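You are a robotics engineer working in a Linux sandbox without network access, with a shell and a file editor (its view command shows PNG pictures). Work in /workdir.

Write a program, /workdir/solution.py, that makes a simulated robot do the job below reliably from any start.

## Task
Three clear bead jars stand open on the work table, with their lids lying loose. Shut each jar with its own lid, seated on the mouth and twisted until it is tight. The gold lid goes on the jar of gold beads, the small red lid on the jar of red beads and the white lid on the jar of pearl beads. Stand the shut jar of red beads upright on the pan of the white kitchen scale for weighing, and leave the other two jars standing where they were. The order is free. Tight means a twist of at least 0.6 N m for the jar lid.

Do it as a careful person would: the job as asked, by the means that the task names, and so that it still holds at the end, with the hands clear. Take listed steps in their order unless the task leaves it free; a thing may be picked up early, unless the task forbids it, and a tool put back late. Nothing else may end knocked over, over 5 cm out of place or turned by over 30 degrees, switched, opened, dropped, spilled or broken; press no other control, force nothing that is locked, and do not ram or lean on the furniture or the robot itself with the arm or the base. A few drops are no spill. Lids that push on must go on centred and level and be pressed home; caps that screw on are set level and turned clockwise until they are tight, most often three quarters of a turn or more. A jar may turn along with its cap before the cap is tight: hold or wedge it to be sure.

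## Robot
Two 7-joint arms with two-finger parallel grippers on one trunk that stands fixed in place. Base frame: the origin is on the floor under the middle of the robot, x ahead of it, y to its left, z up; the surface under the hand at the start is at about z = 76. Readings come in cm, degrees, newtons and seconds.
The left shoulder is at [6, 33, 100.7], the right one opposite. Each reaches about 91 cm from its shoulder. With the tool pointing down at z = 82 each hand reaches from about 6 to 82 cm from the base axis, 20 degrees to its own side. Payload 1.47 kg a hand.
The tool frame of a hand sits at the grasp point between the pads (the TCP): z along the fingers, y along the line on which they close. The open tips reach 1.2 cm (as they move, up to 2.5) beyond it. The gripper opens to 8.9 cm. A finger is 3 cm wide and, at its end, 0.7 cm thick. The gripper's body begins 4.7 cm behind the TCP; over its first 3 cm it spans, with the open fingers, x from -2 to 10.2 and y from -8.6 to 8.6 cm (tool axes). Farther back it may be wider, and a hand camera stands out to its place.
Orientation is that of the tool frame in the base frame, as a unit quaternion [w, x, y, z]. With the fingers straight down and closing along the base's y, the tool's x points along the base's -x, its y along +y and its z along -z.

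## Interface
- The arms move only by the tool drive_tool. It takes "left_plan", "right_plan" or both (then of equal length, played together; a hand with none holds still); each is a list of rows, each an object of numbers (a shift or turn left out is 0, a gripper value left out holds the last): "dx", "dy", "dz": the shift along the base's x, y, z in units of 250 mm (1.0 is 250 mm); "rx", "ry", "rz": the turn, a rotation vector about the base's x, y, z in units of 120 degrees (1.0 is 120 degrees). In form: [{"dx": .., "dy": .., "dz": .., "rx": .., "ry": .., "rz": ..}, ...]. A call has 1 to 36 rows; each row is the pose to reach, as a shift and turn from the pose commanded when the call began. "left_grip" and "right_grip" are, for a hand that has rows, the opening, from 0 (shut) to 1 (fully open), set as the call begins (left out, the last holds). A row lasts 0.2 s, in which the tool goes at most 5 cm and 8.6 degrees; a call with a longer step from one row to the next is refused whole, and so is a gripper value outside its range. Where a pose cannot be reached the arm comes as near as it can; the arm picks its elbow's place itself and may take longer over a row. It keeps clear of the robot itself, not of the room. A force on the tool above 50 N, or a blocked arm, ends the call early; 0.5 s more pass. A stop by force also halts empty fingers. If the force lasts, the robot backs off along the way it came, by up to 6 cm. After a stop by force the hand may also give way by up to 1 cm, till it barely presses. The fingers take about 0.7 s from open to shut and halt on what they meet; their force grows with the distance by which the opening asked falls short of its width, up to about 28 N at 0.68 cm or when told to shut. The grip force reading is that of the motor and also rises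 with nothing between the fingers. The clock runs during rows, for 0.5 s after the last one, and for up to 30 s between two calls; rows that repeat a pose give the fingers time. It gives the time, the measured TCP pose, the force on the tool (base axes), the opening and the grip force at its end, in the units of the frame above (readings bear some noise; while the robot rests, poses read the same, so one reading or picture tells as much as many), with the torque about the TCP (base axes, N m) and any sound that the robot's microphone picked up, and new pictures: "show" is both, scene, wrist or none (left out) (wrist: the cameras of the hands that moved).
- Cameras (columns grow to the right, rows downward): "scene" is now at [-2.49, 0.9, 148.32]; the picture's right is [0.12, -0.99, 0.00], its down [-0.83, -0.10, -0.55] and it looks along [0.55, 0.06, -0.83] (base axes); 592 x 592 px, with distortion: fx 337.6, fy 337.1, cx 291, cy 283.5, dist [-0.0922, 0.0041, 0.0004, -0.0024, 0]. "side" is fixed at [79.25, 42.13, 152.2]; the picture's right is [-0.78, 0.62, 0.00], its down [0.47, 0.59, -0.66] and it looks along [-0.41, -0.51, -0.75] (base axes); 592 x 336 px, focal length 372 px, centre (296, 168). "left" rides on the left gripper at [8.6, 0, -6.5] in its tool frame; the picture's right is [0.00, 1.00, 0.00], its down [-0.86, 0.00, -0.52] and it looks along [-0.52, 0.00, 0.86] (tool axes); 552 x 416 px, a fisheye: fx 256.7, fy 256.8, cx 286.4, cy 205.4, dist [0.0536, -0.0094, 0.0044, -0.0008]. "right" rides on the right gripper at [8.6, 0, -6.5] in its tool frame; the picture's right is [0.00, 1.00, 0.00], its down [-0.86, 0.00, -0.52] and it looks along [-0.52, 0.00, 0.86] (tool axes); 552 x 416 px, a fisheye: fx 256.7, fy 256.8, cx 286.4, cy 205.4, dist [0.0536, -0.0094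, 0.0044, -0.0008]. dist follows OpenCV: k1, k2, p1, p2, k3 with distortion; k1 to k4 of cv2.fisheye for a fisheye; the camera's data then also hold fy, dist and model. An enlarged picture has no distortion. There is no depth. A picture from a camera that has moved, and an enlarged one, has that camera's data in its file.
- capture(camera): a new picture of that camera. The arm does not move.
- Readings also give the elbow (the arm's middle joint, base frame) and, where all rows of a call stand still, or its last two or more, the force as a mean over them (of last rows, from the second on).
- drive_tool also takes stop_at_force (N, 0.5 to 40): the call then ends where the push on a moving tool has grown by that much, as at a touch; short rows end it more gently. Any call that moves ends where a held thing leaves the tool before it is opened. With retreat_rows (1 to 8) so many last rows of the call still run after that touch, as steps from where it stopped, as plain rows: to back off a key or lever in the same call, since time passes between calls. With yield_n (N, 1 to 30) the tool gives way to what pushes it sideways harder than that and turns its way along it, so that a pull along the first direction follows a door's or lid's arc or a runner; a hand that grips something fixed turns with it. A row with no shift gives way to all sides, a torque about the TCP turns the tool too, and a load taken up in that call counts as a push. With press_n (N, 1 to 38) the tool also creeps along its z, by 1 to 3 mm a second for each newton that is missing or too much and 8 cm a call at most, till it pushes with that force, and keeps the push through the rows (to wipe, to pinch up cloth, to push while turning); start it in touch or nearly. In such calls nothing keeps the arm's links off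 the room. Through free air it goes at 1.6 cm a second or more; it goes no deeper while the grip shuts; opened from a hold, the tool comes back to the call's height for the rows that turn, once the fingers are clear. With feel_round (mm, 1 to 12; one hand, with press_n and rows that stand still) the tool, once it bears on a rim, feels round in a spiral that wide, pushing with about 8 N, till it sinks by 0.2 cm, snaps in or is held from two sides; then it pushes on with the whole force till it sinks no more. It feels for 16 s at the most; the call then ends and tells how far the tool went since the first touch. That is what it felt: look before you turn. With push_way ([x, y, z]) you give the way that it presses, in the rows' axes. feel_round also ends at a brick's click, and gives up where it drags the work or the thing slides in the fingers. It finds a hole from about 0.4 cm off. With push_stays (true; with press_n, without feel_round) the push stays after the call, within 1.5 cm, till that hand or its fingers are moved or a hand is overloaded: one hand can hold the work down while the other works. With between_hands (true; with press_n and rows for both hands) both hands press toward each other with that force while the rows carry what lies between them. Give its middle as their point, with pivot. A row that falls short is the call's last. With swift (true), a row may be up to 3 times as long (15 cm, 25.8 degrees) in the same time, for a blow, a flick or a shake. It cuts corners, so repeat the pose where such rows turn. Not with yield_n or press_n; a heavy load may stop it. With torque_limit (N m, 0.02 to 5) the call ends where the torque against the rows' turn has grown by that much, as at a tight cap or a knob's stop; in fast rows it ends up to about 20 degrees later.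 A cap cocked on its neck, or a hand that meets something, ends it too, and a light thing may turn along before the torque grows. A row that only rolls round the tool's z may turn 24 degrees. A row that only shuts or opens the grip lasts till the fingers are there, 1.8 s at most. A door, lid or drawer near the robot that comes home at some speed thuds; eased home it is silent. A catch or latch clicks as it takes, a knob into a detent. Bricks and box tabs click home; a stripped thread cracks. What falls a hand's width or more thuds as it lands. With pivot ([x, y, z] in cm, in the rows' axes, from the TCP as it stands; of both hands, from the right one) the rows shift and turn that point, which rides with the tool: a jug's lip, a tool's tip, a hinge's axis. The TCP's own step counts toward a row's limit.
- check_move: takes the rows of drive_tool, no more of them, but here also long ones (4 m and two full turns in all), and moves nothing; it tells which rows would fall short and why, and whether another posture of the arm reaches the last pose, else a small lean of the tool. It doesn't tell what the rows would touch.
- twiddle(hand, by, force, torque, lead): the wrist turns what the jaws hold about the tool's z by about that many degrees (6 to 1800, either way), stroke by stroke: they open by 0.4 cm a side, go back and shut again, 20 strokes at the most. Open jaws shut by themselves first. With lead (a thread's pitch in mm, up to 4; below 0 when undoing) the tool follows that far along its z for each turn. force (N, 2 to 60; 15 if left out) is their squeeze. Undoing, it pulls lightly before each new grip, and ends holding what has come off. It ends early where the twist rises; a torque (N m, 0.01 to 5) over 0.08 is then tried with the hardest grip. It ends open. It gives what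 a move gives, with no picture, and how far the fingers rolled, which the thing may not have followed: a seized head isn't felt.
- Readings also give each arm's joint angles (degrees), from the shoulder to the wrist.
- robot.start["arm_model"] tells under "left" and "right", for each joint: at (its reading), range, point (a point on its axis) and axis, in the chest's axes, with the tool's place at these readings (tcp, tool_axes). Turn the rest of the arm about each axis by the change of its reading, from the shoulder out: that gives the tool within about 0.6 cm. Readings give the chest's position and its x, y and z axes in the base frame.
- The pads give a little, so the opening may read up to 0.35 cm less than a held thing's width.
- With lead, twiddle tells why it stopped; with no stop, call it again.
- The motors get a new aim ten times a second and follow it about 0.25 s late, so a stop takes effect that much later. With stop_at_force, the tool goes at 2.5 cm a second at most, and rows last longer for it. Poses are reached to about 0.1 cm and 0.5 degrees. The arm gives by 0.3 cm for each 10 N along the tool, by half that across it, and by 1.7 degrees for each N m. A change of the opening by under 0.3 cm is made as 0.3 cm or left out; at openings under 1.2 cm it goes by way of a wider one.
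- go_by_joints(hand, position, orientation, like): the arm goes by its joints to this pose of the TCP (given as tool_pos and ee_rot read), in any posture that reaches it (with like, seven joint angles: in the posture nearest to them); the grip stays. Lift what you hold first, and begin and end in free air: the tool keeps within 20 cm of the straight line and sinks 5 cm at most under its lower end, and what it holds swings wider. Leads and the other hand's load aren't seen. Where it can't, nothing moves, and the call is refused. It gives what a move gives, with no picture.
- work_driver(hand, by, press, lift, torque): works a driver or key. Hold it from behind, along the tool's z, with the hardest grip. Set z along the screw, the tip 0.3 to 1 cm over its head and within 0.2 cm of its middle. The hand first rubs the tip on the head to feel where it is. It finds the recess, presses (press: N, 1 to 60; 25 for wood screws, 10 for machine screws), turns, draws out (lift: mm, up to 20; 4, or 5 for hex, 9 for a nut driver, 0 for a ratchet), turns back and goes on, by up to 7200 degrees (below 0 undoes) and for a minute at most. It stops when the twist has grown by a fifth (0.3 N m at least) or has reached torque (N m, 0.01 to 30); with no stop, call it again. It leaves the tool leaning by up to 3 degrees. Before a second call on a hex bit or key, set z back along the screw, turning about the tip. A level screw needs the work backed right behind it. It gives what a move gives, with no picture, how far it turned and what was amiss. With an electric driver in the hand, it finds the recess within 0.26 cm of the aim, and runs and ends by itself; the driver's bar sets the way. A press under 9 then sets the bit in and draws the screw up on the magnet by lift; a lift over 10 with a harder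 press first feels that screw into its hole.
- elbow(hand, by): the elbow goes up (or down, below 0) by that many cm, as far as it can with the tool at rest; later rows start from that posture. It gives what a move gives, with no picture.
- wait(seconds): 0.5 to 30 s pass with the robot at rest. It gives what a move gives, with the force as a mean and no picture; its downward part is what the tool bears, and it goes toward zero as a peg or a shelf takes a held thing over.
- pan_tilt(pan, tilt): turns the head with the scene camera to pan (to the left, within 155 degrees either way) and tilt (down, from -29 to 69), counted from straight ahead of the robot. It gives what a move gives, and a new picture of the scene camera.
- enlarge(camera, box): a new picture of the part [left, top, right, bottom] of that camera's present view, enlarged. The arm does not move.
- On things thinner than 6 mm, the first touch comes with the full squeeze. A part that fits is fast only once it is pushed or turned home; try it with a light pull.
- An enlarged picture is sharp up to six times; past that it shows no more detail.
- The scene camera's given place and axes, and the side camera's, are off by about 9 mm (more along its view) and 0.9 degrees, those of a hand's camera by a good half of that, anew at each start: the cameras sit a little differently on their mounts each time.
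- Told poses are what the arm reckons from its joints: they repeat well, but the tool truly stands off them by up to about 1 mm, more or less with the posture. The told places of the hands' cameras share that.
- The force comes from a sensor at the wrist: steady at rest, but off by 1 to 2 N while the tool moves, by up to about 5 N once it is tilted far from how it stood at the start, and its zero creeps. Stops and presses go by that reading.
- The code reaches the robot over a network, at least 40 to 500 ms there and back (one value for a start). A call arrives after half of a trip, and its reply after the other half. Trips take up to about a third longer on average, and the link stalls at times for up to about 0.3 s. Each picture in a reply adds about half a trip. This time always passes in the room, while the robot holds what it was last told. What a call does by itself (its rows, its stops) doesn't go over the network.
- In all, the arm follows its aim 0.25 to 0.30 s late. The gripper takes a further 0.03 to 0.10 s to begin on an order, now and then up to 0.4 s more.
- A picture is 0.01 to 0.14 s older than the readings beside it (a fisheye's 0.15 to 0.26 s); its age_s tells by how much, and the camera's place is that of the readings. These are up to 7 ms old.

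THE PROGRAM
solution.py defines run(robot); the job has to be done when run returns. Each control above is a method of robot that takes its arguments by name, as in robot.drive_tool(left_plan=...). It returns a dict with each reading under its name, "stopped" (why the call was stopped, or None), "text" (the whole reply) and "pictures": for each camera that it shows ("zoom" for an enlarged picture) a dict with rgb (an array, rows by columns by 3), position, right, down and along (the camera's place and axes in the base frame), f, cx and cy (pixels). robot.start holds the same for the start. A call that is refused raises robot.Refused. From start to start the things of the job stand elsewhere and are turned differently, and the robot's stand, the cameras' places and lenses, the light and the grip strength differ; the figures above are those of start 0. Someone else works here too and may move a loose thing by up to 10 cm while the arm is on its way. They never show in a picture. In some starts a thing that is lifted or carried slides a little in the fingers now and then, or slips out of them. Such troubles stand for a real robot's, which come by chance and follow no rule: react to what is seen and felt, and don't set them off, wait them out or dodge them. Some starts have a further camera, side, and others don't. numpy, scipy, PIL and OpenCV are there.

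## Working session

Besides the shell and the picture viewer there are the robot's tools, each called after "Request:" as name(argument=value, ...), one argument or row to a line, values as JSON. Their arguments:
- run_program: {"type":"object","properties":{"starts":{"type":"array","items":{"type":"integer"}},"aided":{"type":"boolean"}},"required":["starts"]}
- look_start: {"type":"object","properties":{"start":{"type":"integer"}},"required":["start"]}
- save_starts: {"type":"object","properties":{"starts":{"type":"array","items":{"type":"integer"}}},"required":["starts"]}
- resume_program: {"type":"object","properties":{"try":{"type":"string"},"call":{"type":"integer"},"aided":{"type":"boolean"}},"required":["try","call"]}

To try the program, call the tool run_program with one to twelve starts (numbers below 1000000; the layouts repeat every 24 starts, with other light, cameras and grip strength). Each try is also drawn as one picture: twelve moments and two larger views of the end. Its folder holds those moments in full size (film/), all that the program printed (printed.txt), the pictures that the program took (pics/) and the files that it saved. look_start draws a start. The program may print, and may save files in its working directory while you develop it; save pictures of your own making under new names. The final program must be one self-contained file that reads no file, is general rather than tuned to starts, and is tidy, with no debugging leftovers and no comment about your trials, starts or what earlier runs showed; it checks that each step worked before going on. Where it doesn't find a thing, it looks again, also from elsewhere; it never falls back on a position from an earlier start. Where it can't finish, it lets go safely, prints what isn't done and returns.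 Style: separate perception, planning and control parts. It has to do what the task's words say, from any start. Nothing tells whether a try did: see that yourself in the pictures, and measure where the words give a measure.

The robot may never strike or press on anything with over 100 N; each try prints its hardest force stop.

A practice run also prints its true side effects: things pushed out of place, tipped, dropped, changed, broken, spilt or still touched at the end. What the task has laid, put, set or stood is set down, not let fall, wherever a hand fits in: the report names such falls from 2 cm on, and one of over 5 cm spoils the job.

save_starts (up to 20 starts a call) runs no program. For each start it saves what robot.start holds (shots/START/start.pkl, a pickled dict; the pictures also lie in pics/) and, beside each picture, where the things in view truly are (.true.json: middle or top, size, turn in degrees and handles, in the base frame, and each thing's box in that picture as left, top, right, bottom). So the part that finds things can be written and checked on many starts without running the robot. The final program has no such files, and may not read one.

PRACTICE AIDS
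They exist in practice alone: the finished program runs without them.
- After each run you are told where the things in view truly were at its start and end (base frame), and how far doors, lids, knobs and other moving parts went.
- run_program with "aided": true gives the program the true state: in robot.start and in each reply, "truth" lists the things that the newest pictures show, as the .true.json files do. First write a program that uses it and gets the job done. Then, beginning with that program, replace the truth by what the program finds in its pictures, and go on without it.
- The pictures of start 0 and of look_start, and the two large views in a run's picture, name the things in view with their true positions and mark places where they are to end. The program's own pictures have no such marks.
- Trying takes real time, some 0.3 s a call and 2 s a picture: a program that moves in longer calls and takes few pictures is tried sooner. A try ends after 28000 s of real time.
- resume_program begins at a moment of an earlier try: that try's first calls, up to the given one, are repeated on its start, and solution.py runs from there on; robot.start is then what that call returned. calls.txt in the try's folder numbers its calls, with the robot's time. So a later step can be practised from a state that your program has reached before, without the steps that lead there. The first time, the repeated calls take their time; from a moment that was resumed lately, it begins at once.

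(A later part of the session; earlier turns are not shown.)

Request:
run_program(
  starts=[114,115,116,117,118,119,120,121,122,123,124,125],
)

```text
start 114: the program ran to its end; ended at 631 s after 353 calls; force stops 0; side effects: none; picture: runs/031_start114/film.png
truly, at the start (base frame, cm): gold bead jar middle [59.5, -2.3, 80.4], turned -120.0 degrees; red bead jar middle [64.0, -15.4, 80.4], turned -66.0 degrees; pearl bead jar middle [47.0, 0.4, 80.4], turned 171.0 degrees; kitchen scale pan top [45.8, -32.0, 77.8], turned -90.0 degrees; jar lid middle [41.0, 9.0, 76.6], turned -90.0 degrees; kitchen scale tare button middle [37.3, -36.2, 77.9], slid to -0.0 (shut 0.0, open 0.2); kitchen scale middle [44.0, -32.0, 76.9], turned -90.0 degrees; jar lid middle [52.0, 21.0, 76.6], turned -90.0 degrees; jar lid middle [62.0, -26.0, 76.6], turned -90.0 degrees
truly, at the end (base frame, cm): gold bead jar middle [59.4, -2.3, 80.4], turned -119.0 degrees; red bead jar middle [45.7, -31.8, 82.2], turned -66.0 degrees; pearl bead jar middle [46.9, 0.4, 80.4], turned 170.0 degrees; kitchen scale pan top [45.8, -32.0, 77.8], turned -90.0 degrees; jar lid middle [45.7, -31.8, 86.3], turned 69.0 degrees; kitchen scale tare button middle [37.3, -36.2, 77.9], slid to -0.0 (shut 0.0, open 0.2); kitchen scale middle [44.0, -32.0, 76.9], turned -90.0 degrees; beading thread middle [61.1, -47.5, 76.0]; teal floss reel middle [64.0, 40.5, 78.6], turned -90.0 degrees; pencil middle [62.5, -58.0, 76.4], turned -84.0 degrees; threaded needle middle [61.5, -35.0, 76.0], turned -82.0 degrees; needle stand middle [68.0, -42.0, 78.1], turned -90.0 degrees; winder spindle middle [70.0, 49.0, 78.4], turned to 0.0 degrees (shut 0.0, open 360.0); teal floss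 middle [66.1, 32.0, 76.1]; winder crank middle [70.0, 57.3, 78.1], turned to 0.0 degrees (shut 0.0, open 360.0)
truly, parts that move: kitchen scale tare button slides from 0 (shut) to 2 (open) mm: -0 at the start, -0 to -0 on the way, -0 at the end; winder spindle turns from 0 (shut) to 360 (open) degrees: 0 at the start, 0 to 0 on the way, 0 at the end; winder crank turns from 0 (shut) to 360 (open) degrees: 0 at the start, 0 to 0 on the way, 0 at the end; upper front lock turns from 0 (shut) to 80 (open) degrees: -0 at the start, -0 to -0 on the way, -0 at the end; front leg section slides from 0 (shut) to 150 (open) mm: -0 at the start, -0 to -0 on the way, -0 at the end; front tripod leg turns from -1 (shut) to 16 (open) degrees: -0 at the start, -0 to -0 on the way, -0 at the end; lower front lock turns from 0 (shut) to 80 (open) degrees: -0 at the start, -0 to -0 on the way, -0 at the end; front leg foot section slides from 0 (shut) to 150 (open) mm: -0 at the start, -0 to -0 on the way, -0 at the end
The white lid is on: turned 272 degrees, to 0.75 N m.
Looking again, as the white jar has been moved.
The red lid is on: turned 272 degrees, to 0.88 N m.
The gold lid is on: turned 285 degrees, to 1.12 N m.
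All three jars are shut, and the red one is on the scale.

start 115: the program ran to its end; ended at 697 s after 328 calls; force stops 0; side effects: none; picture: runs/031_start115/film.png
truly, at the start (base frame, cm): gold bead jar middle [72.2, -10.5, 80.4], turned -2.0 degrees; red bead jar middle [43.3, -18.5, 80.4], turned 10.0 degrees; pearl bead jar middle [53.6, -17.2, 80.4], turned 156.0 degrees; kitchen scale pan top [55.8, -37.0, 77.8], turned -90.0 degrees; jar lid middle [51.0, 4.0, 76.6], turned -90.0 degrees; kitchen scale tare button middle [47.3, -41.2, 77.9], slid to -0.0 (shut 0.0, open 0.2); kitchen scale middle [54.0, -37.0, 76.9], turned -90.0 degrees; jar lid middle [62.0, 16.0, 76.6], turned -90.0 degrees
truly, at the end (base frame, cm): gold bead jar middle [72.2, -10.4, 80.4], turned -7.0 degrees; red bead jar middle [55.9, -37.0, 82.2], turned 10.0 degrees; pearl bead jar middle [53.6, -17.2, 80.4], turned 155.0 degrees; kitchen scale pan top [55.8, -37.0, 77.8], turned -90.0 degrees; jar lid middle [55.9, -37.0, 86.3], turned -1.0 degrees; kitchen scale tare button middle [47.3, -41.2, 77.9], slid to -0.0 (shut 0.0, open 0.2); kitchen scale middle [54.0, -37.0, 76.9], turned -90.0 degrees; jar lid middle [53.6, -17.2, 84.5], turned -1.0 degrees; beading thread middle [71.1, -52.5, 76.0]
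truly, parts that move: kitchen scale tare button slides from 0 (shut) to 2 (open) mm: -0 at the start, -0 to -0 on the way, -0 at the end; upper front lock turns from 0 (shut) to 80 (open) degrees: -0 at the start, -0 to -0 on the way, -0 at the end; front leg section slides from 0 (shut) to 150 (open) mm: -0 at the start, -0 to -0 on the way, -0 at the end; front tripod leg turns from -1 (shut) to 16 (open) degrees: -0 at the start, -0 to -0 on the way, -0 at the end; front leg foot section slides from 0 (shut) to 150 (open) mm: -0 at the start, -0 to -0 on the way, -0 at the end; lower front lock turns from 0 (shut) to 80 (open) degrees: -0 at the start, -0 to -0 on the way, -0 at the end; front leg brace turns from -2 (shut) to 60 (open) degrees: 0 at the start, 0 to 0 on the way, 0 at the end; winder spindle turns from 0 (shut) to 360 (open) degrees: 0 at the start, 0 to 0 on the way, 0 at the end
The red lid is on: turned 271 degrees, to 0.75 N m.
The white lid is on: turned 273 degrees, to 0.97 N m.
The gold lid is on: turned 284 degrees, to 1.15 N m.
All three jars are shut, and the red one is on the scale.

start 116: the program ran to its end; ended at 572 s after 341 calls; force stops 0; side effects: none; picture: runs/031_start116/film.png
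truly, at the start (base frame, cm): gold bead jar middle [39.4, 2.8, 80.4], turned -19.0 degrees; red bead jar middle [67.5, 3.6, 80.4], turned 140.0 degrees; pearl bead jar middle [51.5, 6.7, 80.4], turned -25.0 degrees; kitchen scale pan top [50.8, -27.0, 77.8], turned -90.0 degrees; jar lid middle [46.0, 14.0, 76.6], turned -90.0 degrees; jar lid middle [57.0, 26.0, 76.6], turned -90.0 degrees; kitchen scale tare button middle [42.3, -31.2, 77.9], slid to -0.0 (shut 0.0, open 0.2); kitchen scale middle [49.0, -27.0, 76.9], turned -90.0 degrees; teal floss middle [71.1, 37.1, 76.1]
truly, at the end (base frame, cm): gold bead jar middle [39.5, 2.9, 80.4], turned -19.0 degrees; red bead jar middle [50.7, -26.7, 82.2], turned 135.0 degrees; pearl bead jar middle [51.6, 6.7, 80.4], turned -26.0 degrees; kitchen scale pan top [50.8, -27.0, 77.8], turned -90.0 degrees; jar lid middle [50.7, -26.7, 86.3], turned -5.0 degrees; kitchen scale tare button middle [42.3, -31.2, 77.9], slid to -0.0 (shut 0.0, open 0.2); kitchen scale middle [49.0, -27.0, 76.9], turned -90.0 degrees; beading thread middle [66.1, -42.5, 76.0]; teal floss reel middle [69.0, 45.5, 78.6], turned -90.0 degrees; pencil middle [67.5, -53.0, 76.4], turned -84.0 degrees; threaded needle middle [66.5, -30.0, 76.0], turned -82.0 degrees
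truly, parts that move: kitchen scale tare button slides from 0 (shut) to 2 (open) mm: -0 at the start, -0 to -0 on the way, -0 at the end; upper front lock turns from 0 (shut) to 80 (open) degrees: -0 at the start, -0 to -0 on the way, -0 at the end; lower front lock turns from 0 (shut) to 80 (open) degrees: -0 at the start, -0 to -0 on the way, -0 at the end; front leg section slides from 0 (shut) to 150 (open) mm: -0 at the start, -0 to -0 on the way, -0 at the end; front leg foot section slides from 0 (shut) to 150 (open) mm: -0 at the start, -0 to -0 on the way, -0 at the end; front tripod leg turns from -1 (shut) to 16 (open) degrees: -0 at the start, -0 to -0 on the way, -0 at the end; front leg brace turns from -2 (shut) to 60 (open) degrees: 0 at the start, 0 to 0 on the way, 0 at the end; tilt lock knob turns from 0 (shut) to 120 (open) degrees: 0 at the start, 0 to 0 on the way, 0 at the end
The white lid is on: turned 272 degrees, to 0.84 N m.
The gold lid is on: turned 274 degrees, to 1.13 N m.
The red lid is on: turned 276 degrees, to 0.72 N m.
All three jars are shut, and the red one is on the scale.

start 117: the program ran to its end; ended at 622 s after 298 calls; force stops 0; side effects: none; picture: runs/031_start117/film.png
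truly, at the start (base frame, cm): gold bead jar middle [56.8, 10.3, 80.4], turned 89.0 degrees; red bead jar middle [42.3, -3.9, 80.4], turned 66.0 degrees; pearl bead jar middle [57.1, 1.4, 80.4], turned -127.0 degrees; kitchen scale pan top [45.8, -17.0, 77.8], turned -90.0 degrees; jar lid middle [41.0, 24.0, 76.6], turned -90.0 degrees; kitchen scale tare button middle [37.3, -21.2, 77.9], slid to -0.0 (shut 0.0, open 0.2); kitchen scale middle [44.0, -17.0, 76.9], turned -90.0 degrees; jar lid middle [52.0, 36.0, 76.6], turned -90.0 degrees; jar lid middle [62.0, -11.0, 76.6], turned -90.0 degrees; needle stand middle [68.0, -27.0, 78.1], turned -90.0 degrees; pencil middle [62.5, -43.0, 76.4], turned -84.0 degrees; teal floss middle [66.1, 47.0, 76.1]
truly, at the end (base frame, cm): gold bead jar middle [56.5, 10.5, 80.4], turned 74.0 degrees; red bead jar middle [45.9, -17.1, 82.2], turned 69.0 degrees; pearl bead jar middle [57.1, 1.4, 80.4], turned -127.0 degrees; kitchen scale pan top [45.8, -17.0, 77.8], turned -90.0 degrees; jar lid middle [45.9, -17.1, 86.3], turned 3.0 degrees; kitchen scale tare button middle [37.3, -21.2, 77.9], slid to -0.0 (shut 0.0, open 0.2); teal floss reel middle [64.0, 55.5, 78.6], turned -90.0 degrees; pencil middle [62.5, -43.0, 76.4], turned -84.0 degrees; beading thread middle [61.1, -32.5, 76.0]; teal floss middle [66.1, 47.0, 76.1]; kitchen scale middle [44.0, -17.0, 76.9], turned -90.0 degrees
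truly, parts that move: kitchen scale tare button slides from 0 (shut) to 2 (open) mm: -0 at the start, -0 to -0 on the way, -0 at the end; upper front lock turns from 0 (shut) to 80 (open) degrees: -0 at the start, -0 to -0 on the way, -0 at the end; front tripod leg turns from -1 (shut) to 16 (open) degrees: -0 at the start, -0 to -0 on the way, -0 at the end; front leg section slides from 0 (shut) to 150 (open) mm: -0 at the start, -0 to -0 on the way, -0 at the end; front leg foot section slides from 0 (shut) to 150 (open) mm: -0 at the start, -0 to -0 on the way, -0 at the end; lower front lock turns from 0 (shut) to 80 (open) degrees: -0 at the start, -0 to -0 on the way, -0 at the end; front leg brace turns from -2 (shut) to 60 (open) degrees: 0 at the start, 0 to 0 on the way, 0 at the end; tilt lock knob turns from 0 (shut) to 120 (open) degrees: 0 at the start, 0 to 0 on the way, 0 at the end
The red lid is on: turned 273 degrees, to 0.90 N m.
The white lid is on: turned 272 degrees, to 0.82 N m.
The gold lid is on: turned 285 degrees, to 1.13 N m.
All three jars are shut, and the red one is on the scale.

start 118: the program ran to its end; ended at 624 s after 351 calls; force stops 0; side effects: none; picture: runs/031_start118/film.png
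truly, at the start (base frame, cm): gold bead jar middle [56.5, 22.4, 80.4], turned -83.0 degrees; red bead jar middle [34.4, 0.0, 80.4], turned -46.0 degrees; pearl bead jar middle [44.7, 4.0, 80.4], turned -117.0 degrees; kitchen scale pan top [45.8, -17.0, 77.8], turned -90.0 degrees; kitchen scale middle [44.0, -17.0, 76.9], turned -90.0 degrees; kitchen scale tare button middle [37.3, -21.2, 77.9], slid to -0.0 (shut 0.0, open 0.2); jar lid middle [41.0, 24.0, 76.6], turned -90.0 degrees; jar lid middle [52.0, 36.0, 76.6], turned -90.0 degrees; jar lid middle [62.0, -11.0, 76.6], turned -90.0 degrees
truly, at the end (base frame, cm): gold bead jar middle [56.5, 22.4, 80.4], turned -84.0 degrees; red bead jar middle [46.1, -16.9, 82.2], turned -45.0 degrees; pearl bead jar middle [44.8, 4.0, 80.4], turned -117.0 degrees; kitchen scale pan top [45.8, -17.0, 77.8], turned -90.0 degrees; jar lid middle [46.1, -16.9, 86.3], turned 0.0 degrees; jar lid middle [56.5, 22.4, 84.5], turned 0.0 degrees; kitchen scale tare button middle [37.3, -21.2, 77.9], slid to -0.0 (shut 0.0, open 0.2); pencil middle [62.5, -43.0, 76.4], turned -84.0 degrees; teal floss reel middle [64.0, 55.5, 78.6], turned -90.0 degrees; beading thread middle [61.1, -32.5, 76.0]; teal floss middle [66.1, 47.0, 76.1]; kitchen scale middle [44.0, -17.0, 76.9], turned -90.0 degrees
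truly, parts that move: kitchen scale tare button slides from 0 (shut) to 2 (open) mm: -0 at the start, -0 to -0 on the way, -0 at the end; upper front lock turns from 0 (shut) to 80 (open) degrees: -0 at the start, -0 to -0 on the way, -0 at the end; front tripod leg turns from -1 (shut) to 16 (open) degrees: -0 at the start, -0 to -0 on the way, -0 at the end; front leg section slides from 0 (shut) to 150 (open) mm: -0 at the start, -0 to -0 on the way, -0 at the end; front leg foot section slides from 0 (shut) to 150 (open) mm: -0 at the start, -0 to -0 on the way, -0 at the end; lower front lock turns from 0 (shut) to 80 (open) degrees: -0 at the start, -0 to -0 on the way, -0 at the end; front leg brace turns from -2 (shut) to 60 (open) degrees: 0 at the start, 0 to 0 on the way, 0 at the end; tilt lock knob turns from 0 (shut) to 120 (open) degrees: 0 at the start, 0 to 0 on the way, 0 at the end
The gold lid is on: turned 272 degrees, to 1.12 N m.
The white lid is on: turned 273 degrees, to 0.93 N m.
The red lid is on: turned 272 degrees, to 0.82 N m.
Looking again, as the red jar has slid in the fingers.
All three jars are shut, and the red one is on the scale.

start 119: the program ran to its end; ended at 657 s after 399 calls; force stops 0; side effects: none; picture: runs/031_start119/film.png
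truly, at the start (base frame, cm): gold bead jar middle [69.5, 1.1, 80.4], turned -130.0 degrees; red bead jar middle [47.1, -9.3, 80.4], turned -3.0 degrees; pearl bead jar middle [68.8, -7.0, 80.4], turned 99.0 degrees; kitchen scale pan top [55.8, -37.0, 77.8], turned -90.0 degrees; kitchen scale tare button middle [47.3, -41.2, 77.9], slid to -0.0 (shut 0.0, open 0.2); kitchen scale middle [54.0, -37.0, 76.9], turned -90.0 degrees; jar lid middle [51.0, 4.0, 76.6], turned -90.0 degrees; jar lid middle [62.0, 16.0, 76.6], turned -90.0 degrees
truly, at the end (base frame, cm): gold bead jar middle [69.5, 1.1, 80.4], turned -146.0 degrees; red bead jar middle [55.8, -36.8, 82.2], turned -3.0 degrees; pearl bead jar middle [68.8, -7.1, 80.4], turned 98.0 degrees; kitchen scale pan top [55.8, -37.0, 77.8], turned -90.0 degrees; jar lid middle [55.8, -36.8, 86.3], turned 0.0 degrees; kitchen scale tare button middle [47.3, -41.2, 77.9], slid to -0.0 (shut 0.0, open 0.2); kitchen scale middle [54.0, -37.0, 76.9], turned -90.0 degrees
truly, parts that move: kitchen scale tare button slides from 0 (shut) to 2 (open) mm: -0 at the start, -0 to -0 on the way, -0 at the end; upper front lock turns from 0 (shut) to 80 (open) degrees: -0 at the start, -0 to -0 on the way, -0 at the end; front leg section slides from 0 (shut) to 150 (open) mm: -0 at the start, -0 to -0 on the way, -0 at the end; front tripod leg turns from -1 (shut) to 16 (open) degrees: -0 at the start, -0 to -0 on the way, -0 at the end; front leg foot section slides from 0 (shut) to 150 (open) mm: -0 at the start, -0 to -0 on the way, -0 at the end; lower front lock turns from 0 (shut) to 80 (open) degrees: -0 at the start, -0 to -0 on the way, -0 at the end; front leg brace turns from -2 (shut) to 60 (open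) degrees: 0 at the start, 0 to 0 on the way, 0 at the end; winder spindle turns from 0 (shut) to 360 (open) degrees: 0 at the start, 0 to 0 on the way, 0 at the end
The red lid is on: turned 272 degrees, to 0.79 N m.
The white lid is on: turned 272 degrees, to 1.04 N m.
The gold lid is on: turned 289 degrees, to 1.12 N m.
All three jars are shut, and the red one is on the scale.

start 120: the program ran to its end; ended at 591 s after 324 calls; force stops 0; side effects: none; picture: runs/031_start120/film.png
truly, at the start (base frame, cm): gold bead jar middle [53.5, 17.1, 80.4], turned -15.0 degrees; red bead jar middle [52.7, 1.2, 80.4], turned -135.0 degrees; pearl bead jar middle [49.1, -8.3, 80.4], turned 147.0 degrees; kitchen scale pan top [50.8, -27.0, 77.8], turned -90.0 degrees; kitchen scale middle [49.0, -27.0, 76.9], turned -90.0 degrees; kitchen scale tare button middle [42.3, -31.2, 77.9], slid to -0.0 (shut 0.0, open 0.2); jar lid middle [67.0, -21.0, 76.6], turned -90.0 degrees; jar lid middle [46.0, 14.0, 76.6], turned -90.0 degrees; tassel floss middle [74.7, -9.7, 76.3]; tassel floss middle [75.0, -10.0, 76.3]; jar lid middle [57.0, 26.0, 76.6], turned -90.0 degrees; needle stand middle [73.0, -37.0, 78.1], turned -90.0 degrees
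truly, at the end (base frame, cm): gold bead jar middle [53.5, 17.0, 80.4], turned -17.0 degrees; red bead jar middle [50.7, -26.9, 82.2], turned -131.0 degrees; pearl bead jar middle [49.1, -8.4, 80.4], turned 145.0 degrees; kitchen scale pan top [50.8, -27.0, 77.8], turned -90.0 degrees; jar lid middle [50.7, -26.9, 86.3], turned 7.0 degrees; kitchen scale tare button middle [42.3, -31.2, 77.9], slid to -0.0 (shut 0.0, open 0.2); kitchen scale middle [49.0, -27.0, 76.9], turned -90.0 degrees; jar lid middle [53.5, 17.0, 84.5], turned -38.0 degrees; beading thread middle [66.1, -42.5, 76.0]; teal floss reel middle [69.0, 45.5, 78.6], turned -90.0 degrees; pencil middle [67.5, -53.0, 76.4], turned -84.0 degrees; threaded needle middle [66.5, -30.0, 76.0], turned -82.0 degrees
truly, parts that move: kitchen scale tare button slides from 0 (shut) to 2 (open) mm: -0 at the start, -0 to -0 on the way, -0 at the end; upper front lock turns from 0 (shut) to 80 (open) degrees: -0 at the start, -0 to -0 on the way, -0 at the end; lower front lock turns from 0 (shut) to 80 (open) degrees: -0 at the start, -0 to -0 on the way, -0 at the end; front leg foot section slides from 0 (shut) to 150 (open) mm: -0 at the start, -0 to -0 on the way, -0 at the end; front tripod leg turns from -1 (shut) to 16 (open) degrees: -0 at the start, -0 to -0 on the way, -0 at the end; front leg section slides from 0 (shut) to 150 (open) mm: -0 at the start, -0 to -0 on the way, -0 at the end; front leg brace turns from -2 (shut) to 60 (open) degrees: 0 at the start, 0 to 0 on the way, 0 at the end; tilt lock knob turns from 0 (shut) to 120 (open) degrees: 0 at the start, 0 to 0 on the way, 0 at the end
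The gold lid is on: turned 275 degrees, to 1.12 N m.
The white lid is on: turned 273 degrees, to 0.79 N m.
The red lid is on: turned 273 degrees, to 0.71 N m.
All three jars are shut, and the red one is on the scale.

start 121: the program ran to its end; ended at 524 s after 312 calls; force stops 0; side effects: none; picture: runs/031_start121/film.png
truly, at the start (base frame, cm): gold bead jar middle [55.6, 2.3, 80.4], turned 39.0 degrees; red bead jar middle [67.5, -16.9, 80.4], turned -120.0 degrees; pearl bead jar middle [52.5, -6.3, 80.4], turned 180.0 degrees; kitchen scale pan top [50.8, -32.0, 77.8], turned -90.0 degrees; jar lid middle [46.0, 9.0, 76.6], turned -90.0 degrees; jar lid middle [57.0, 21.0, 76.6], turned -90.0 degrees; kitchen scale tare button middle [42.3, -36.2, 77.9], slid to -0.0 (shut 0.0, open 0.2); kitchen scale middle [49.0, -32.0, 76.9], turned -90.0 degrees; teal floss middle [71.1, 32.0, 76.1]; teal floss reel middle [69.0, 40.5, 78.6], turned -90.0 degrees; upper front lock middle [84.2, 8.2, 83.1], turned to -0.0 degrees (shut 0.0, open 80.0)
truly, at the end (base frame, cm): gold bead jar middle [55.2, 2.5, 80.4], turned 24.0 degrees; red bead jar middle [50.9, -31.8, 82.2], turned -121.0 degrees; pearl bead jar middle [52.4, -6.3, 80.4], turned 180.0 degrees; kitchen scale pan top [50.8, -32.0, 77.8], turned -90.0 degrees; jar lid middle [50.9, -31.8, 86.3], turned 49.0 degrees; kitchen scale tare button middle [42.3, -36.2, 77.9], slid to -0.0 (shut 0.0, open 0.2); kitchen scale middle [49.0, -32.0, 76.9], turned -90.0 degrees; beading thread middle [66.1, -47.5, 76.0]; teal floss reel middle [69.0, 40.5, 78.6], turned -90.0 degrees; threaded needle middle [66.5, -35.0, 76.0], turned -82.0 degrees; pencil middle [67.5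, -58.0, 76.4], turned -84.0 degrees
truly, parts that move: kitchen scale tare button slides from 0 (shut) to 2 (open) mm: -0 at the start, -0 to -0 on the way, -0 at the end; upper front lock turns from 0 (shut) to 80 (open) degrees: -0 at the start, -0 to -0 on the way, -0 at the end; lower front lock turns from 0 (shut) to 80 (open) degrees: -0 at the start, -0 to -0 on the way, -0 at the end; front leg section slides from 0 (shut) to 150 (open) mm: -0 at the start, -0 to -0 on the way, -0 at the end; front leg foot section slides from 0 (shut) to 150 (open) mm: -0 at the start, -0 to -0 on the way, -0 at the end; front tripod leg turns from -1 (shut) to 16 (open) degrees: -0 at the start, -0 to -0 on the way, -0 at the end; front leg brace turns from -2 (shut) to 60 (open) degrees: 0 at the start, 0 to 0 on the way, 0 at the end
The white lid is on: turned 273 degrees, to 0.93 N m.
The red lid is on: turned 272 degrees, to 0.81 N m.
The gold lid is on: turned 290 degrees, to 1.13 N m.
All three jars are shut, and the red one is on the scale.

start 122: the program ran to its end; ended at 577 s after 332 calls; force stops 0; side effects: none; picture: runs/031_start122/film.png
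truly, at the start (base frame, cm): gold bead jar middle [68.5, 18.8, 80.4], turned 99.0 degrees; red bead jar middle [46.7, 7.4, 80.4], turned 74.0 degrees; pearl bead jar middle [58.3, 9.0, 80.4], turned 127.0 degrees; kitchen scale pan top [55.8, -22.0, 77.8], turned -90.0 degrees; kitchen scale tare button middle [47.3, -26.2, 77.9], slid to -0.0 (shut 0.0, open 0.2); jar lid middle [51.0, 19.0, 76.6], turned -90.0 degrees; kitchen scale middle [54.0, -22.0, 76.9], turned -90.0 degrees; jar lid middle [62.0, 31.0, 76.6], turned -90.0 degrees
truly, at the end (base frame, cm): gold bead jar middle [68.5, 18.9, 80.4], turned 94.0 degrees; red bead jar middle [55.8, -21.8, 82.2], turned 74.0 degrees; pearl bead jar middle [58.4, 9.0, 80.4], turned 126.0 degrees; kitchen scale pan top [55.8, -22.0, 77.8], turned -90.0 degrees; kitchen scale tare button middle [47.3, -26.2, 77.9], slid to -0.0 (shut 0.0, open 0.2); jar lid middle [55.8, -21.8, 86.3], turned 90.0 degrees; kitchen scale middle [54.0, -22.0, 76.9], turned -90.0 degrees
truly, parts that move: kitchen scale tare button slides from 0 (shut) to 2 (open) mm: -0 at the start, -0 to -0 on the way, -0 at the end; upper front lock turns from 0 (shut) to 80 (open) degrees: -0 at the start, -0 to -0 on the way, -0 at the end; lower front lock turns from 0 (shut) to 80 (open) degrees: -0 at the start, -0 to -0 on the way, -0 at the end; front leg section slides from 0 (shut) to 150 (open) mm: -0 at the start, -0 to -0 on the way, -0 at the end; front tripod leg turns from -1 (shut) to 16 (open) degrees: -0 at the start, -0 to -0 on the way, -0 at the end; front leg foot section slides from 0 (shut) to 150 (open) mm: -0 at the start, -0 to -0 on the way, -0 at the end; front leg brace turns from -2 (shut) to 60 (open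) degrees: 0 at the start, 0 to 0 on the way, 0 at the end; tilt lock knob turns from 0 (shut) to 120 (open) degrees: 0 at the start, 0 to 0 on the way, 0 at the end
The white lid is on: turned 272 degrees, to 0.78 N m.
The gold lid is on: turned 277 degrees, to 1.11 N m.
The red lid is on: turned 272 degrees, to 0.81 N m.
All three jars are shut, and the red one is on the scale.

start 123: the program ran to its end; ended at 632 s after 388 calls; force stops 0; side effects: none; picture: runs/031_start123/film.png
truly, at the start (base frame, cm): gold bead jar middle [72.7, 25.0, 80.4], turned -126.0 degrees; red bead jar middle [61.5, -4.7, 80.4], turned -121.0 degrees; pearl bead jar middle [58.7, 12.2, 80.4], turned -68.0 degrees; kitchen scale pan top [45.8, -22.0, 77.8], turned -90.0 degrees; jar lid middle [41.0, 19.0, 76.6], turned -90.0 degrees; kitchen scale tare button middle [37.3, -26.2, 77.9], slid to -0.0 (shut 0.0, open 0.2); jar lid middle [52.0, 31.0, 76.6], turned -90.0 degrees; kitchen scale middle [44.0, -22.0, 76.9], turned -90.0 degrees; jar lid middle [62.0, -16.0, 76.6], turned -90.0 degrees
truly, at the end (base frame, cm): gold bead jar middle [72.6, 25.0, 80.4], turned -126.0 degrees; red bead jar middle [45.7, -22.1, 82.2], turned -121.0 degrees; pearl bead jar middle [58.7, 12.2, 80.4], turned -68.0 degrees; kitchen scale pan top [45.8, -22.0, 77.8], turned -90.0 degrees; jar lid middle [45.7, -22.1, 86.3], turned 50.0 degrees; kitchen scale tare button middle [37.3, -26.2, 77.9], slid to -0.0 (shut 0.0, open 0.2); teal floss reel middle [64.0, 50.5, 78.6], turned -90.0 degrees; pencil middle [62.5, -48.0, 76.4], turned -84.0 degrees; kitchen scale middle [44.0, -22.0, 76.9], turned -90.0 degrees; beading thread middle [61.1, -37.5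, 76.0]; teal floss middle [66.1, 42.0, 76.1]; winder spindle middle [70.0, 59.0, 78.4], turned to 0.0 degrees (shut 0.0, open 360.0); needle stand middle [68.0, -32.0, 78.1], turned -90.0 degrees; threaded needle middle [61.5, -25.0, 76.0], turned -82.0 degrees
truly, parts that move: kitchen scale tare button slides from 0 (shut) to 2 (open) mm: -0 at the start, -0 to -0 on the way, -0 at the end; winder spindle turns from 0 (shut) to 360 (open) degrees: 0 at the start, 0 to 0 on the way, 0 at the end; upper front lock turns from 0 (shut) to 80 (open) degrees: -0 at the start, -0 to -0 on the way, -0 at the end; front leg section slides from 0 (shut) to 150 (open) mm: -0 at the start, -0 to -0 on the way, -0 at the end; front tripod leg turns from -1 (shut) to 16 (open) degrees: -0 at the start, -0 to -0 on the way, -0 at the end; lower front lock turns from 0 (shut) to 80 (open) degrees: -0 at the start, -0 to -0 on the way, -0 at the end; front leg foot section slides from 0 (shut) to 150 (open) mm: -0 at the start, -0 to -0 on the way, -0 at the end; front leg brace turns from -2 (shut) to 60 (open) degrees: 0 at the start, 0 to 0 on the way, 0 at the end
The red lid is on: turned 273 degrees, to 0.95 N m.
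The white lid is on: turned 273 degrees, to 0.88 N m.
The gold lid is on: turned 272 degrees, to 1.13 N m.
All three jars are shut, and the red one is on the scale.

start 124: the program ran to its end; ended at 717 s after 333 calls; force stops 0; side effects: none; picture: runs/031_start124/film.png
truly, at the start (base frame, cm): gold bead jar middle [43.6, 13.5, 80.4], turned -145.0 degrees; red bead jar middle [47.4, 0.3, 80.4], turned -166.0 degrees; pearl bead jar middle [65.7, 11.3, 80.4], turned -39.0 degrees; kitchen scale pan top [55.8, -22.0, 77.8], turned -90.0 degrees; kitchen scale tare button middle [47.3, -26.2, 77.9], slid to -0.0 (shut 0.0, open 0.2); kitchen scale middle [54.0, -22.0, 76.9], turned -90.0 degrees; jar lid middle [72.0, -16.0, 76.6], turned -90.0 degrees; jar lid middle [51.0, 19.0, 76.6], turned -90.0 degrees
truly, at the end (base frame, cm): gold bead jar middle [43.2, 13.8, 80.4], turned -158.0 degrees; red bead jar middle [55.6, -21.8, 82.2], turned -165.0 degrees; pearl bead jar middle [65.8, 11.3, 80.4], turned -40.0 degrees; kitchen scale pan top [55.8, -22.0, 77.8], turned -90.0 degrees; kitchen scale tare button middle [47.3, -26.2, 77.9], slid to -0.0 (shut 0.0, open 0.2); jar lid middle [55.6, -21.8, 86.3], turned -1.0 degrees; jar lid middle [43.2, 13.8, 84.5], turned -65.0 degrees; kitchen scale middle [54.0, -22.0, 76.9], turned -90.0 degrees
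truly, parts that move: kitchen scale tare button slides from 0 (shut) to 2 (open) mm: -0 at the start, -0 to -0 on the way, -0 at the end; upper front lock turns from 0 (shut) to 80 (open) degrees: -0 at the start, -0 to -0 on the way, -0 at the end; lower front lock turns from 0 (shut) to 80 (open) degrees: -0 at the start, -0 to -0 on the way, -0 at the end; front leg section slides from 0 (shut) to 150 (open) mm: -0 at the start, -0 to -0 on the way, -0 at the end; front tripod leg turns from -1 (shut) to 16 (open) degrees: -0 at the start, -0 to -0 on the way, -0 at the end; front leg foot section slides from 0 (shut) to 150 (open) mm: -0 at the start, -0 to -0 on the way, -0 at the end; front leg brace turns from -2 (shut) to 60 (open) degrees: 0 at the start, 0 to 0 on the way, 0 at the end; winder spindle turns from 0 (shut) to 360 (open) degrees: 0 at the start, 0 to 0 on the way, 0 at the end
The white lid is on: turned 273 degrees, to 1.00 N m.
The gold lid is on: turned 307 degrees, to 1.11 N m.
The red lid is on: turned 272 degrees, to 0.94 N m.
All three jars are shut, and the red one is on the scale.

start 125: the program ran to its end; ended at 551 s after 315 calls; force stops 0; side effects: none; picture: runs/031_start125/film.png
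truly, at the start (base frame, cm): gold bead jar middle [64.7, 15.6, 80.4], turned -130.0 degrees; red bead jar middle [55.6, -4.3, 80.4], turned 93.0 degrees; pearl bead jar middle [65.0, 0.6, 80.4], turned -15.0 degrees; kitchen scale pan top [60.8, -22.0, 77.8], turned -90.0 degrees; jar lid middle [56.0, 19.0, 76.6], turned -90.0 degrees; kitchen scale tare button middle [52.3, -26.2, 77.9], slid to -0.0 (shut 0.0, open 0.2); kitchen scale middle [59.0, -22.0, 76.9], turned -90.0 degrees; jar lid middle [67.0, 31.0, 76.6], turned -90.0 degrees
truly, at the end (base frame, cm): gold bead jar middle [64.6, 15.6, 80.4], turned -132.0 degrees; red bead jar middle [60.8, -21.7, 82.2], turned 93.0 degrees; pearl bead jar middle [65.1, 0.6, 80.4], turned -17.0 degrees; kitchen scale pan top [60.8, -22.0, 77.8], turned -90.0 degrees; kitchen scale tare button middle [52.3, -26.2, 77.9], slid to -0.0 (shut 0.0, open 0.2); jar lid middle [60.8, -21.7, 86.3], turned -1.0 degrees; kitchen scale middle [59.0, -22.0, 76.9], turned -90.0 degrees
truly, parts that move: kitchen scale tare button slides from 0 (shut) to 2 (open) mm: -0 at the start, -0 to -0 on the way, -0 at the end; upper front lock turns from 0 (shut) to 80 (open) degrees: -0 at the start, -0 to -0 on the way, -0 at the end; lower front lock turns from 0 (shut) to 80 (open) degrees: -0 at the start, -0 to -0 on the way, -0 at the end; front leg section slides from 0 (shut) to 150 (open) mm: -0 at the start, -0 to -0 on the way, -0 at the end; front leg foot section slides from 0 (shut) to 150 (open) mm: -0 at the start, -0 to -0 on the way, -0 at the end; front tripod leg turns from -1 (shut) to 16 (open) degrees: -0 at the start, -0 to -0 on the way, -0 at the end; front leg brace turns from -2 (shut) to 60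 (open) degrees: 0 at the start, 0 to 0 on the way, 0 at the end
The gold lid is on: turned 275 degrees, to 1.09 N m.
The white lid is on: turned 273 degrees, to 0.89 N m.
The red lid is on: turned 272 degrees, to 0.73 N m.
All three jars are shut, and the red one is on the scale.
```

```bash
cd /workdir; ls runs/031_start114 runs/031_start114/film; ls runs/031_start114/pics | grep png | tr '\n' ' '; python3 - <<'EOF'
import glob
from PIL import Image, ImageDraw
W=Image.new('RGB',(4*480,3*300))
for i,s in enumerate(range(114,126)):
    f=sorted(glob.glob(f'runs/031_start{s}/pics/*zoom*.png'))[-2:]
    ims=[Image.open(x).convert('RGB') for x in f]
    w,h=ims[0].size
    for k,im in enumerate(ims):
        W.paste(im.resize((240,300)),((i%4)*480+240*k,(i//4)*300))
    ImageDraw.Draw(W).text(((i%4)*480+4,(i//4)*300+4),str(s),fill=(255,0,0))
W.save('/tmp/ends.png'); print(w,h)
EOF
```

```text
runs/031_start114:
calls.txt
film
film.png
pics
printed.txt
solution.py

runs/031_start114/film:
00_0s.png
01_21s.png
02_46s.png
03_102s.png
04_128s.png
05_161s.png
06_216s.png
07_270s.png
08_348s.png
09_431s.png
10_533s.png
11_631s.png
000_left.png 000_right.png 000_scene.png 000_side.png 006_scene.png 007_zoom.png 008_zoom.png 011_left.png 015_left.png 019_left.png 024_right.png 028_right.png 032_right.png 038_right.png 039_zoom.png 040_zoom.png 045_right.png 049_left.png 050_zoom.png 051_zoom.png 060_right.png 064_right.png 065_left.png 117_right.png 125_left.png 126_zoom.png 127_zoom.png 131_left.png 135_right.png 136_zoom.png 137_zoom.png 145_zoom.png 146_zoom.png 150_left.png 153_left.png 156_left.png 161_right.png 164_right.png 168_right.png 173_left.png 174_zoom.png 175_zoom.png 179_left.png 183_right.png 184_zoom.png 185_zoom.png 193_left.png 196_left.png 197_right.png 245_left.png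 252_right.png 253_zoom.png 254_zoom.png 292_right.png 293_zoom.png 294_zoom.png 300_right.png 301_zoom.png 302_zoom.png 307_right.png 308_zoom.png 309_zoom.png 314_right.png 317_left.png 318_zoom.png 319_zoom.png 327_right.png 330_right.png 331_left.png 390_right.png 395_zoom.png 396_zoom.png 592 592
```

View /tmp/ends.png

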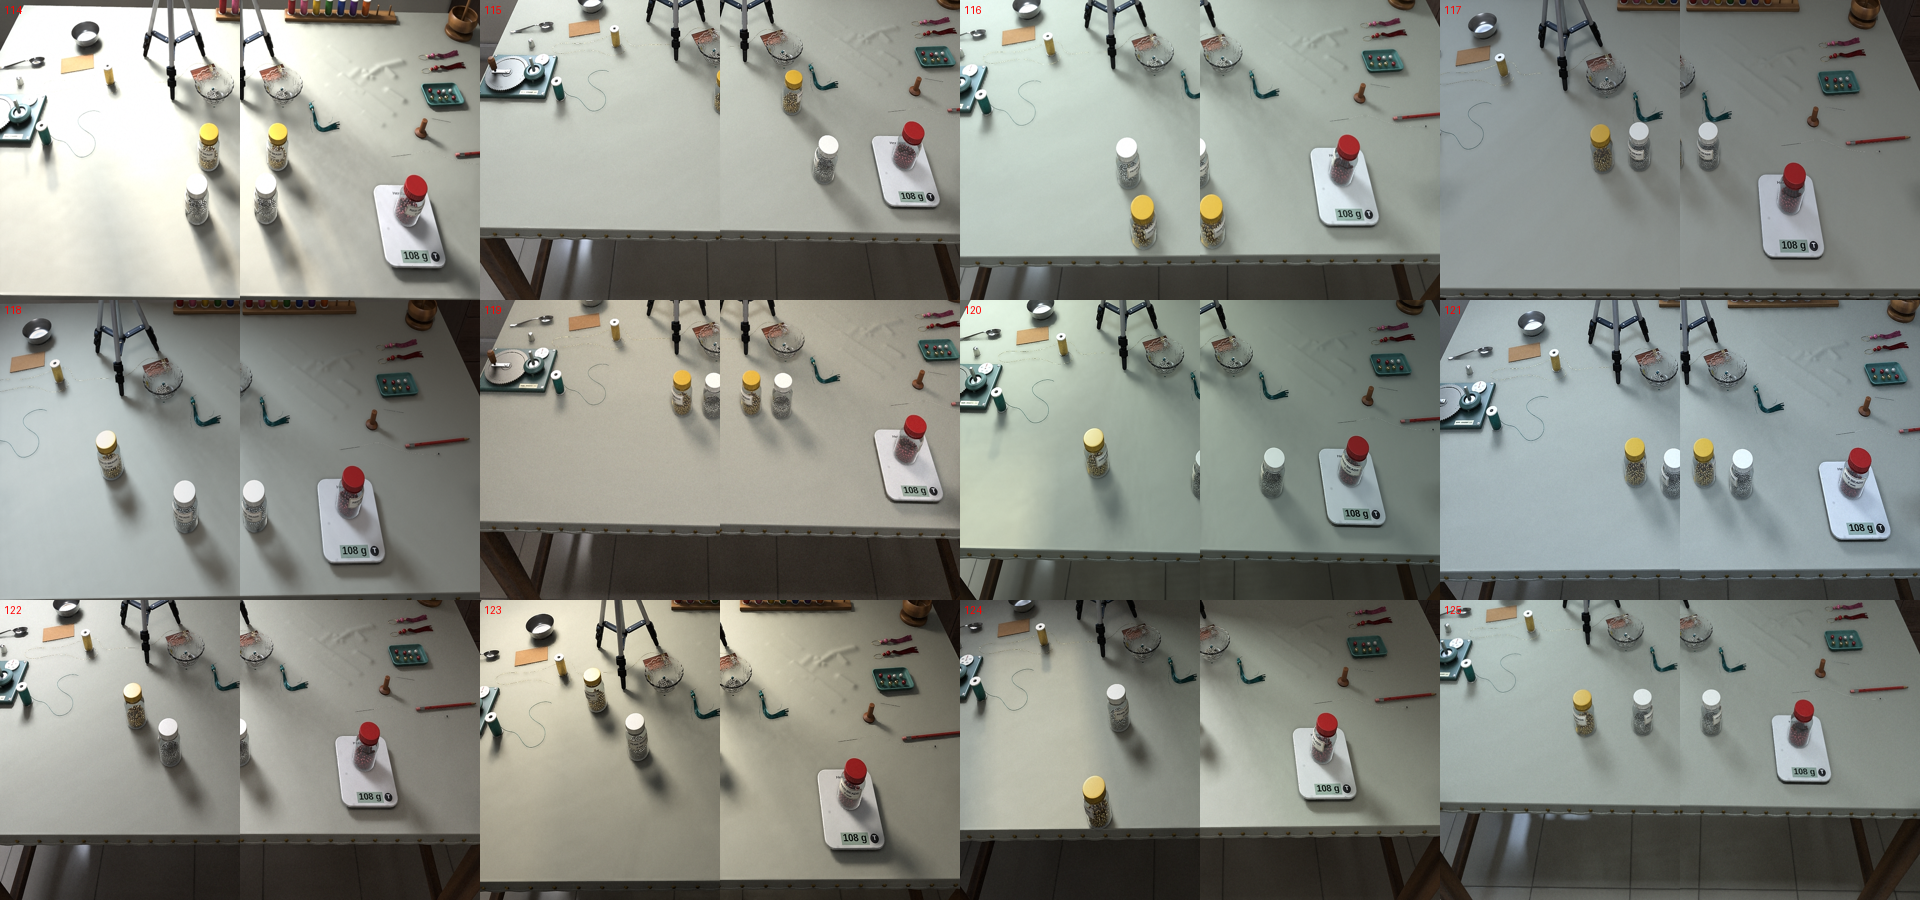

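```bash
cd /workdir; python3 - <<'EOF'
from PIL import Image
W=Image.new('RGB',(2*592,592))
for k,n in enumerate(('136_zoom','137_zoom')):
    W.paste(Image.open(f'runs/031_start114/pics/{n}.png').convert('RGB'),(592*k,0))
W.save('/tmp/m114.png')
EOF
diff <(cat src/*.py) solution.py && diff solution.py runs/031_start125/solution.py && echo same; awk 'length>120{print FILENAME": "FNR": "length}' src/*.py
```

```text
same
src/b_perception.py: 228: 121
src/b_perception.py: 387: 126
src/b_perception.py: 418: 122
src/c_planning.py: 60: 123
src/c_planning.py: 193: 123
src/c_planning.py: 220: 122
src/c_planning.py: 228: 126
src/d_control.py: 159: 122
src/e_job.py: 248: 124
```

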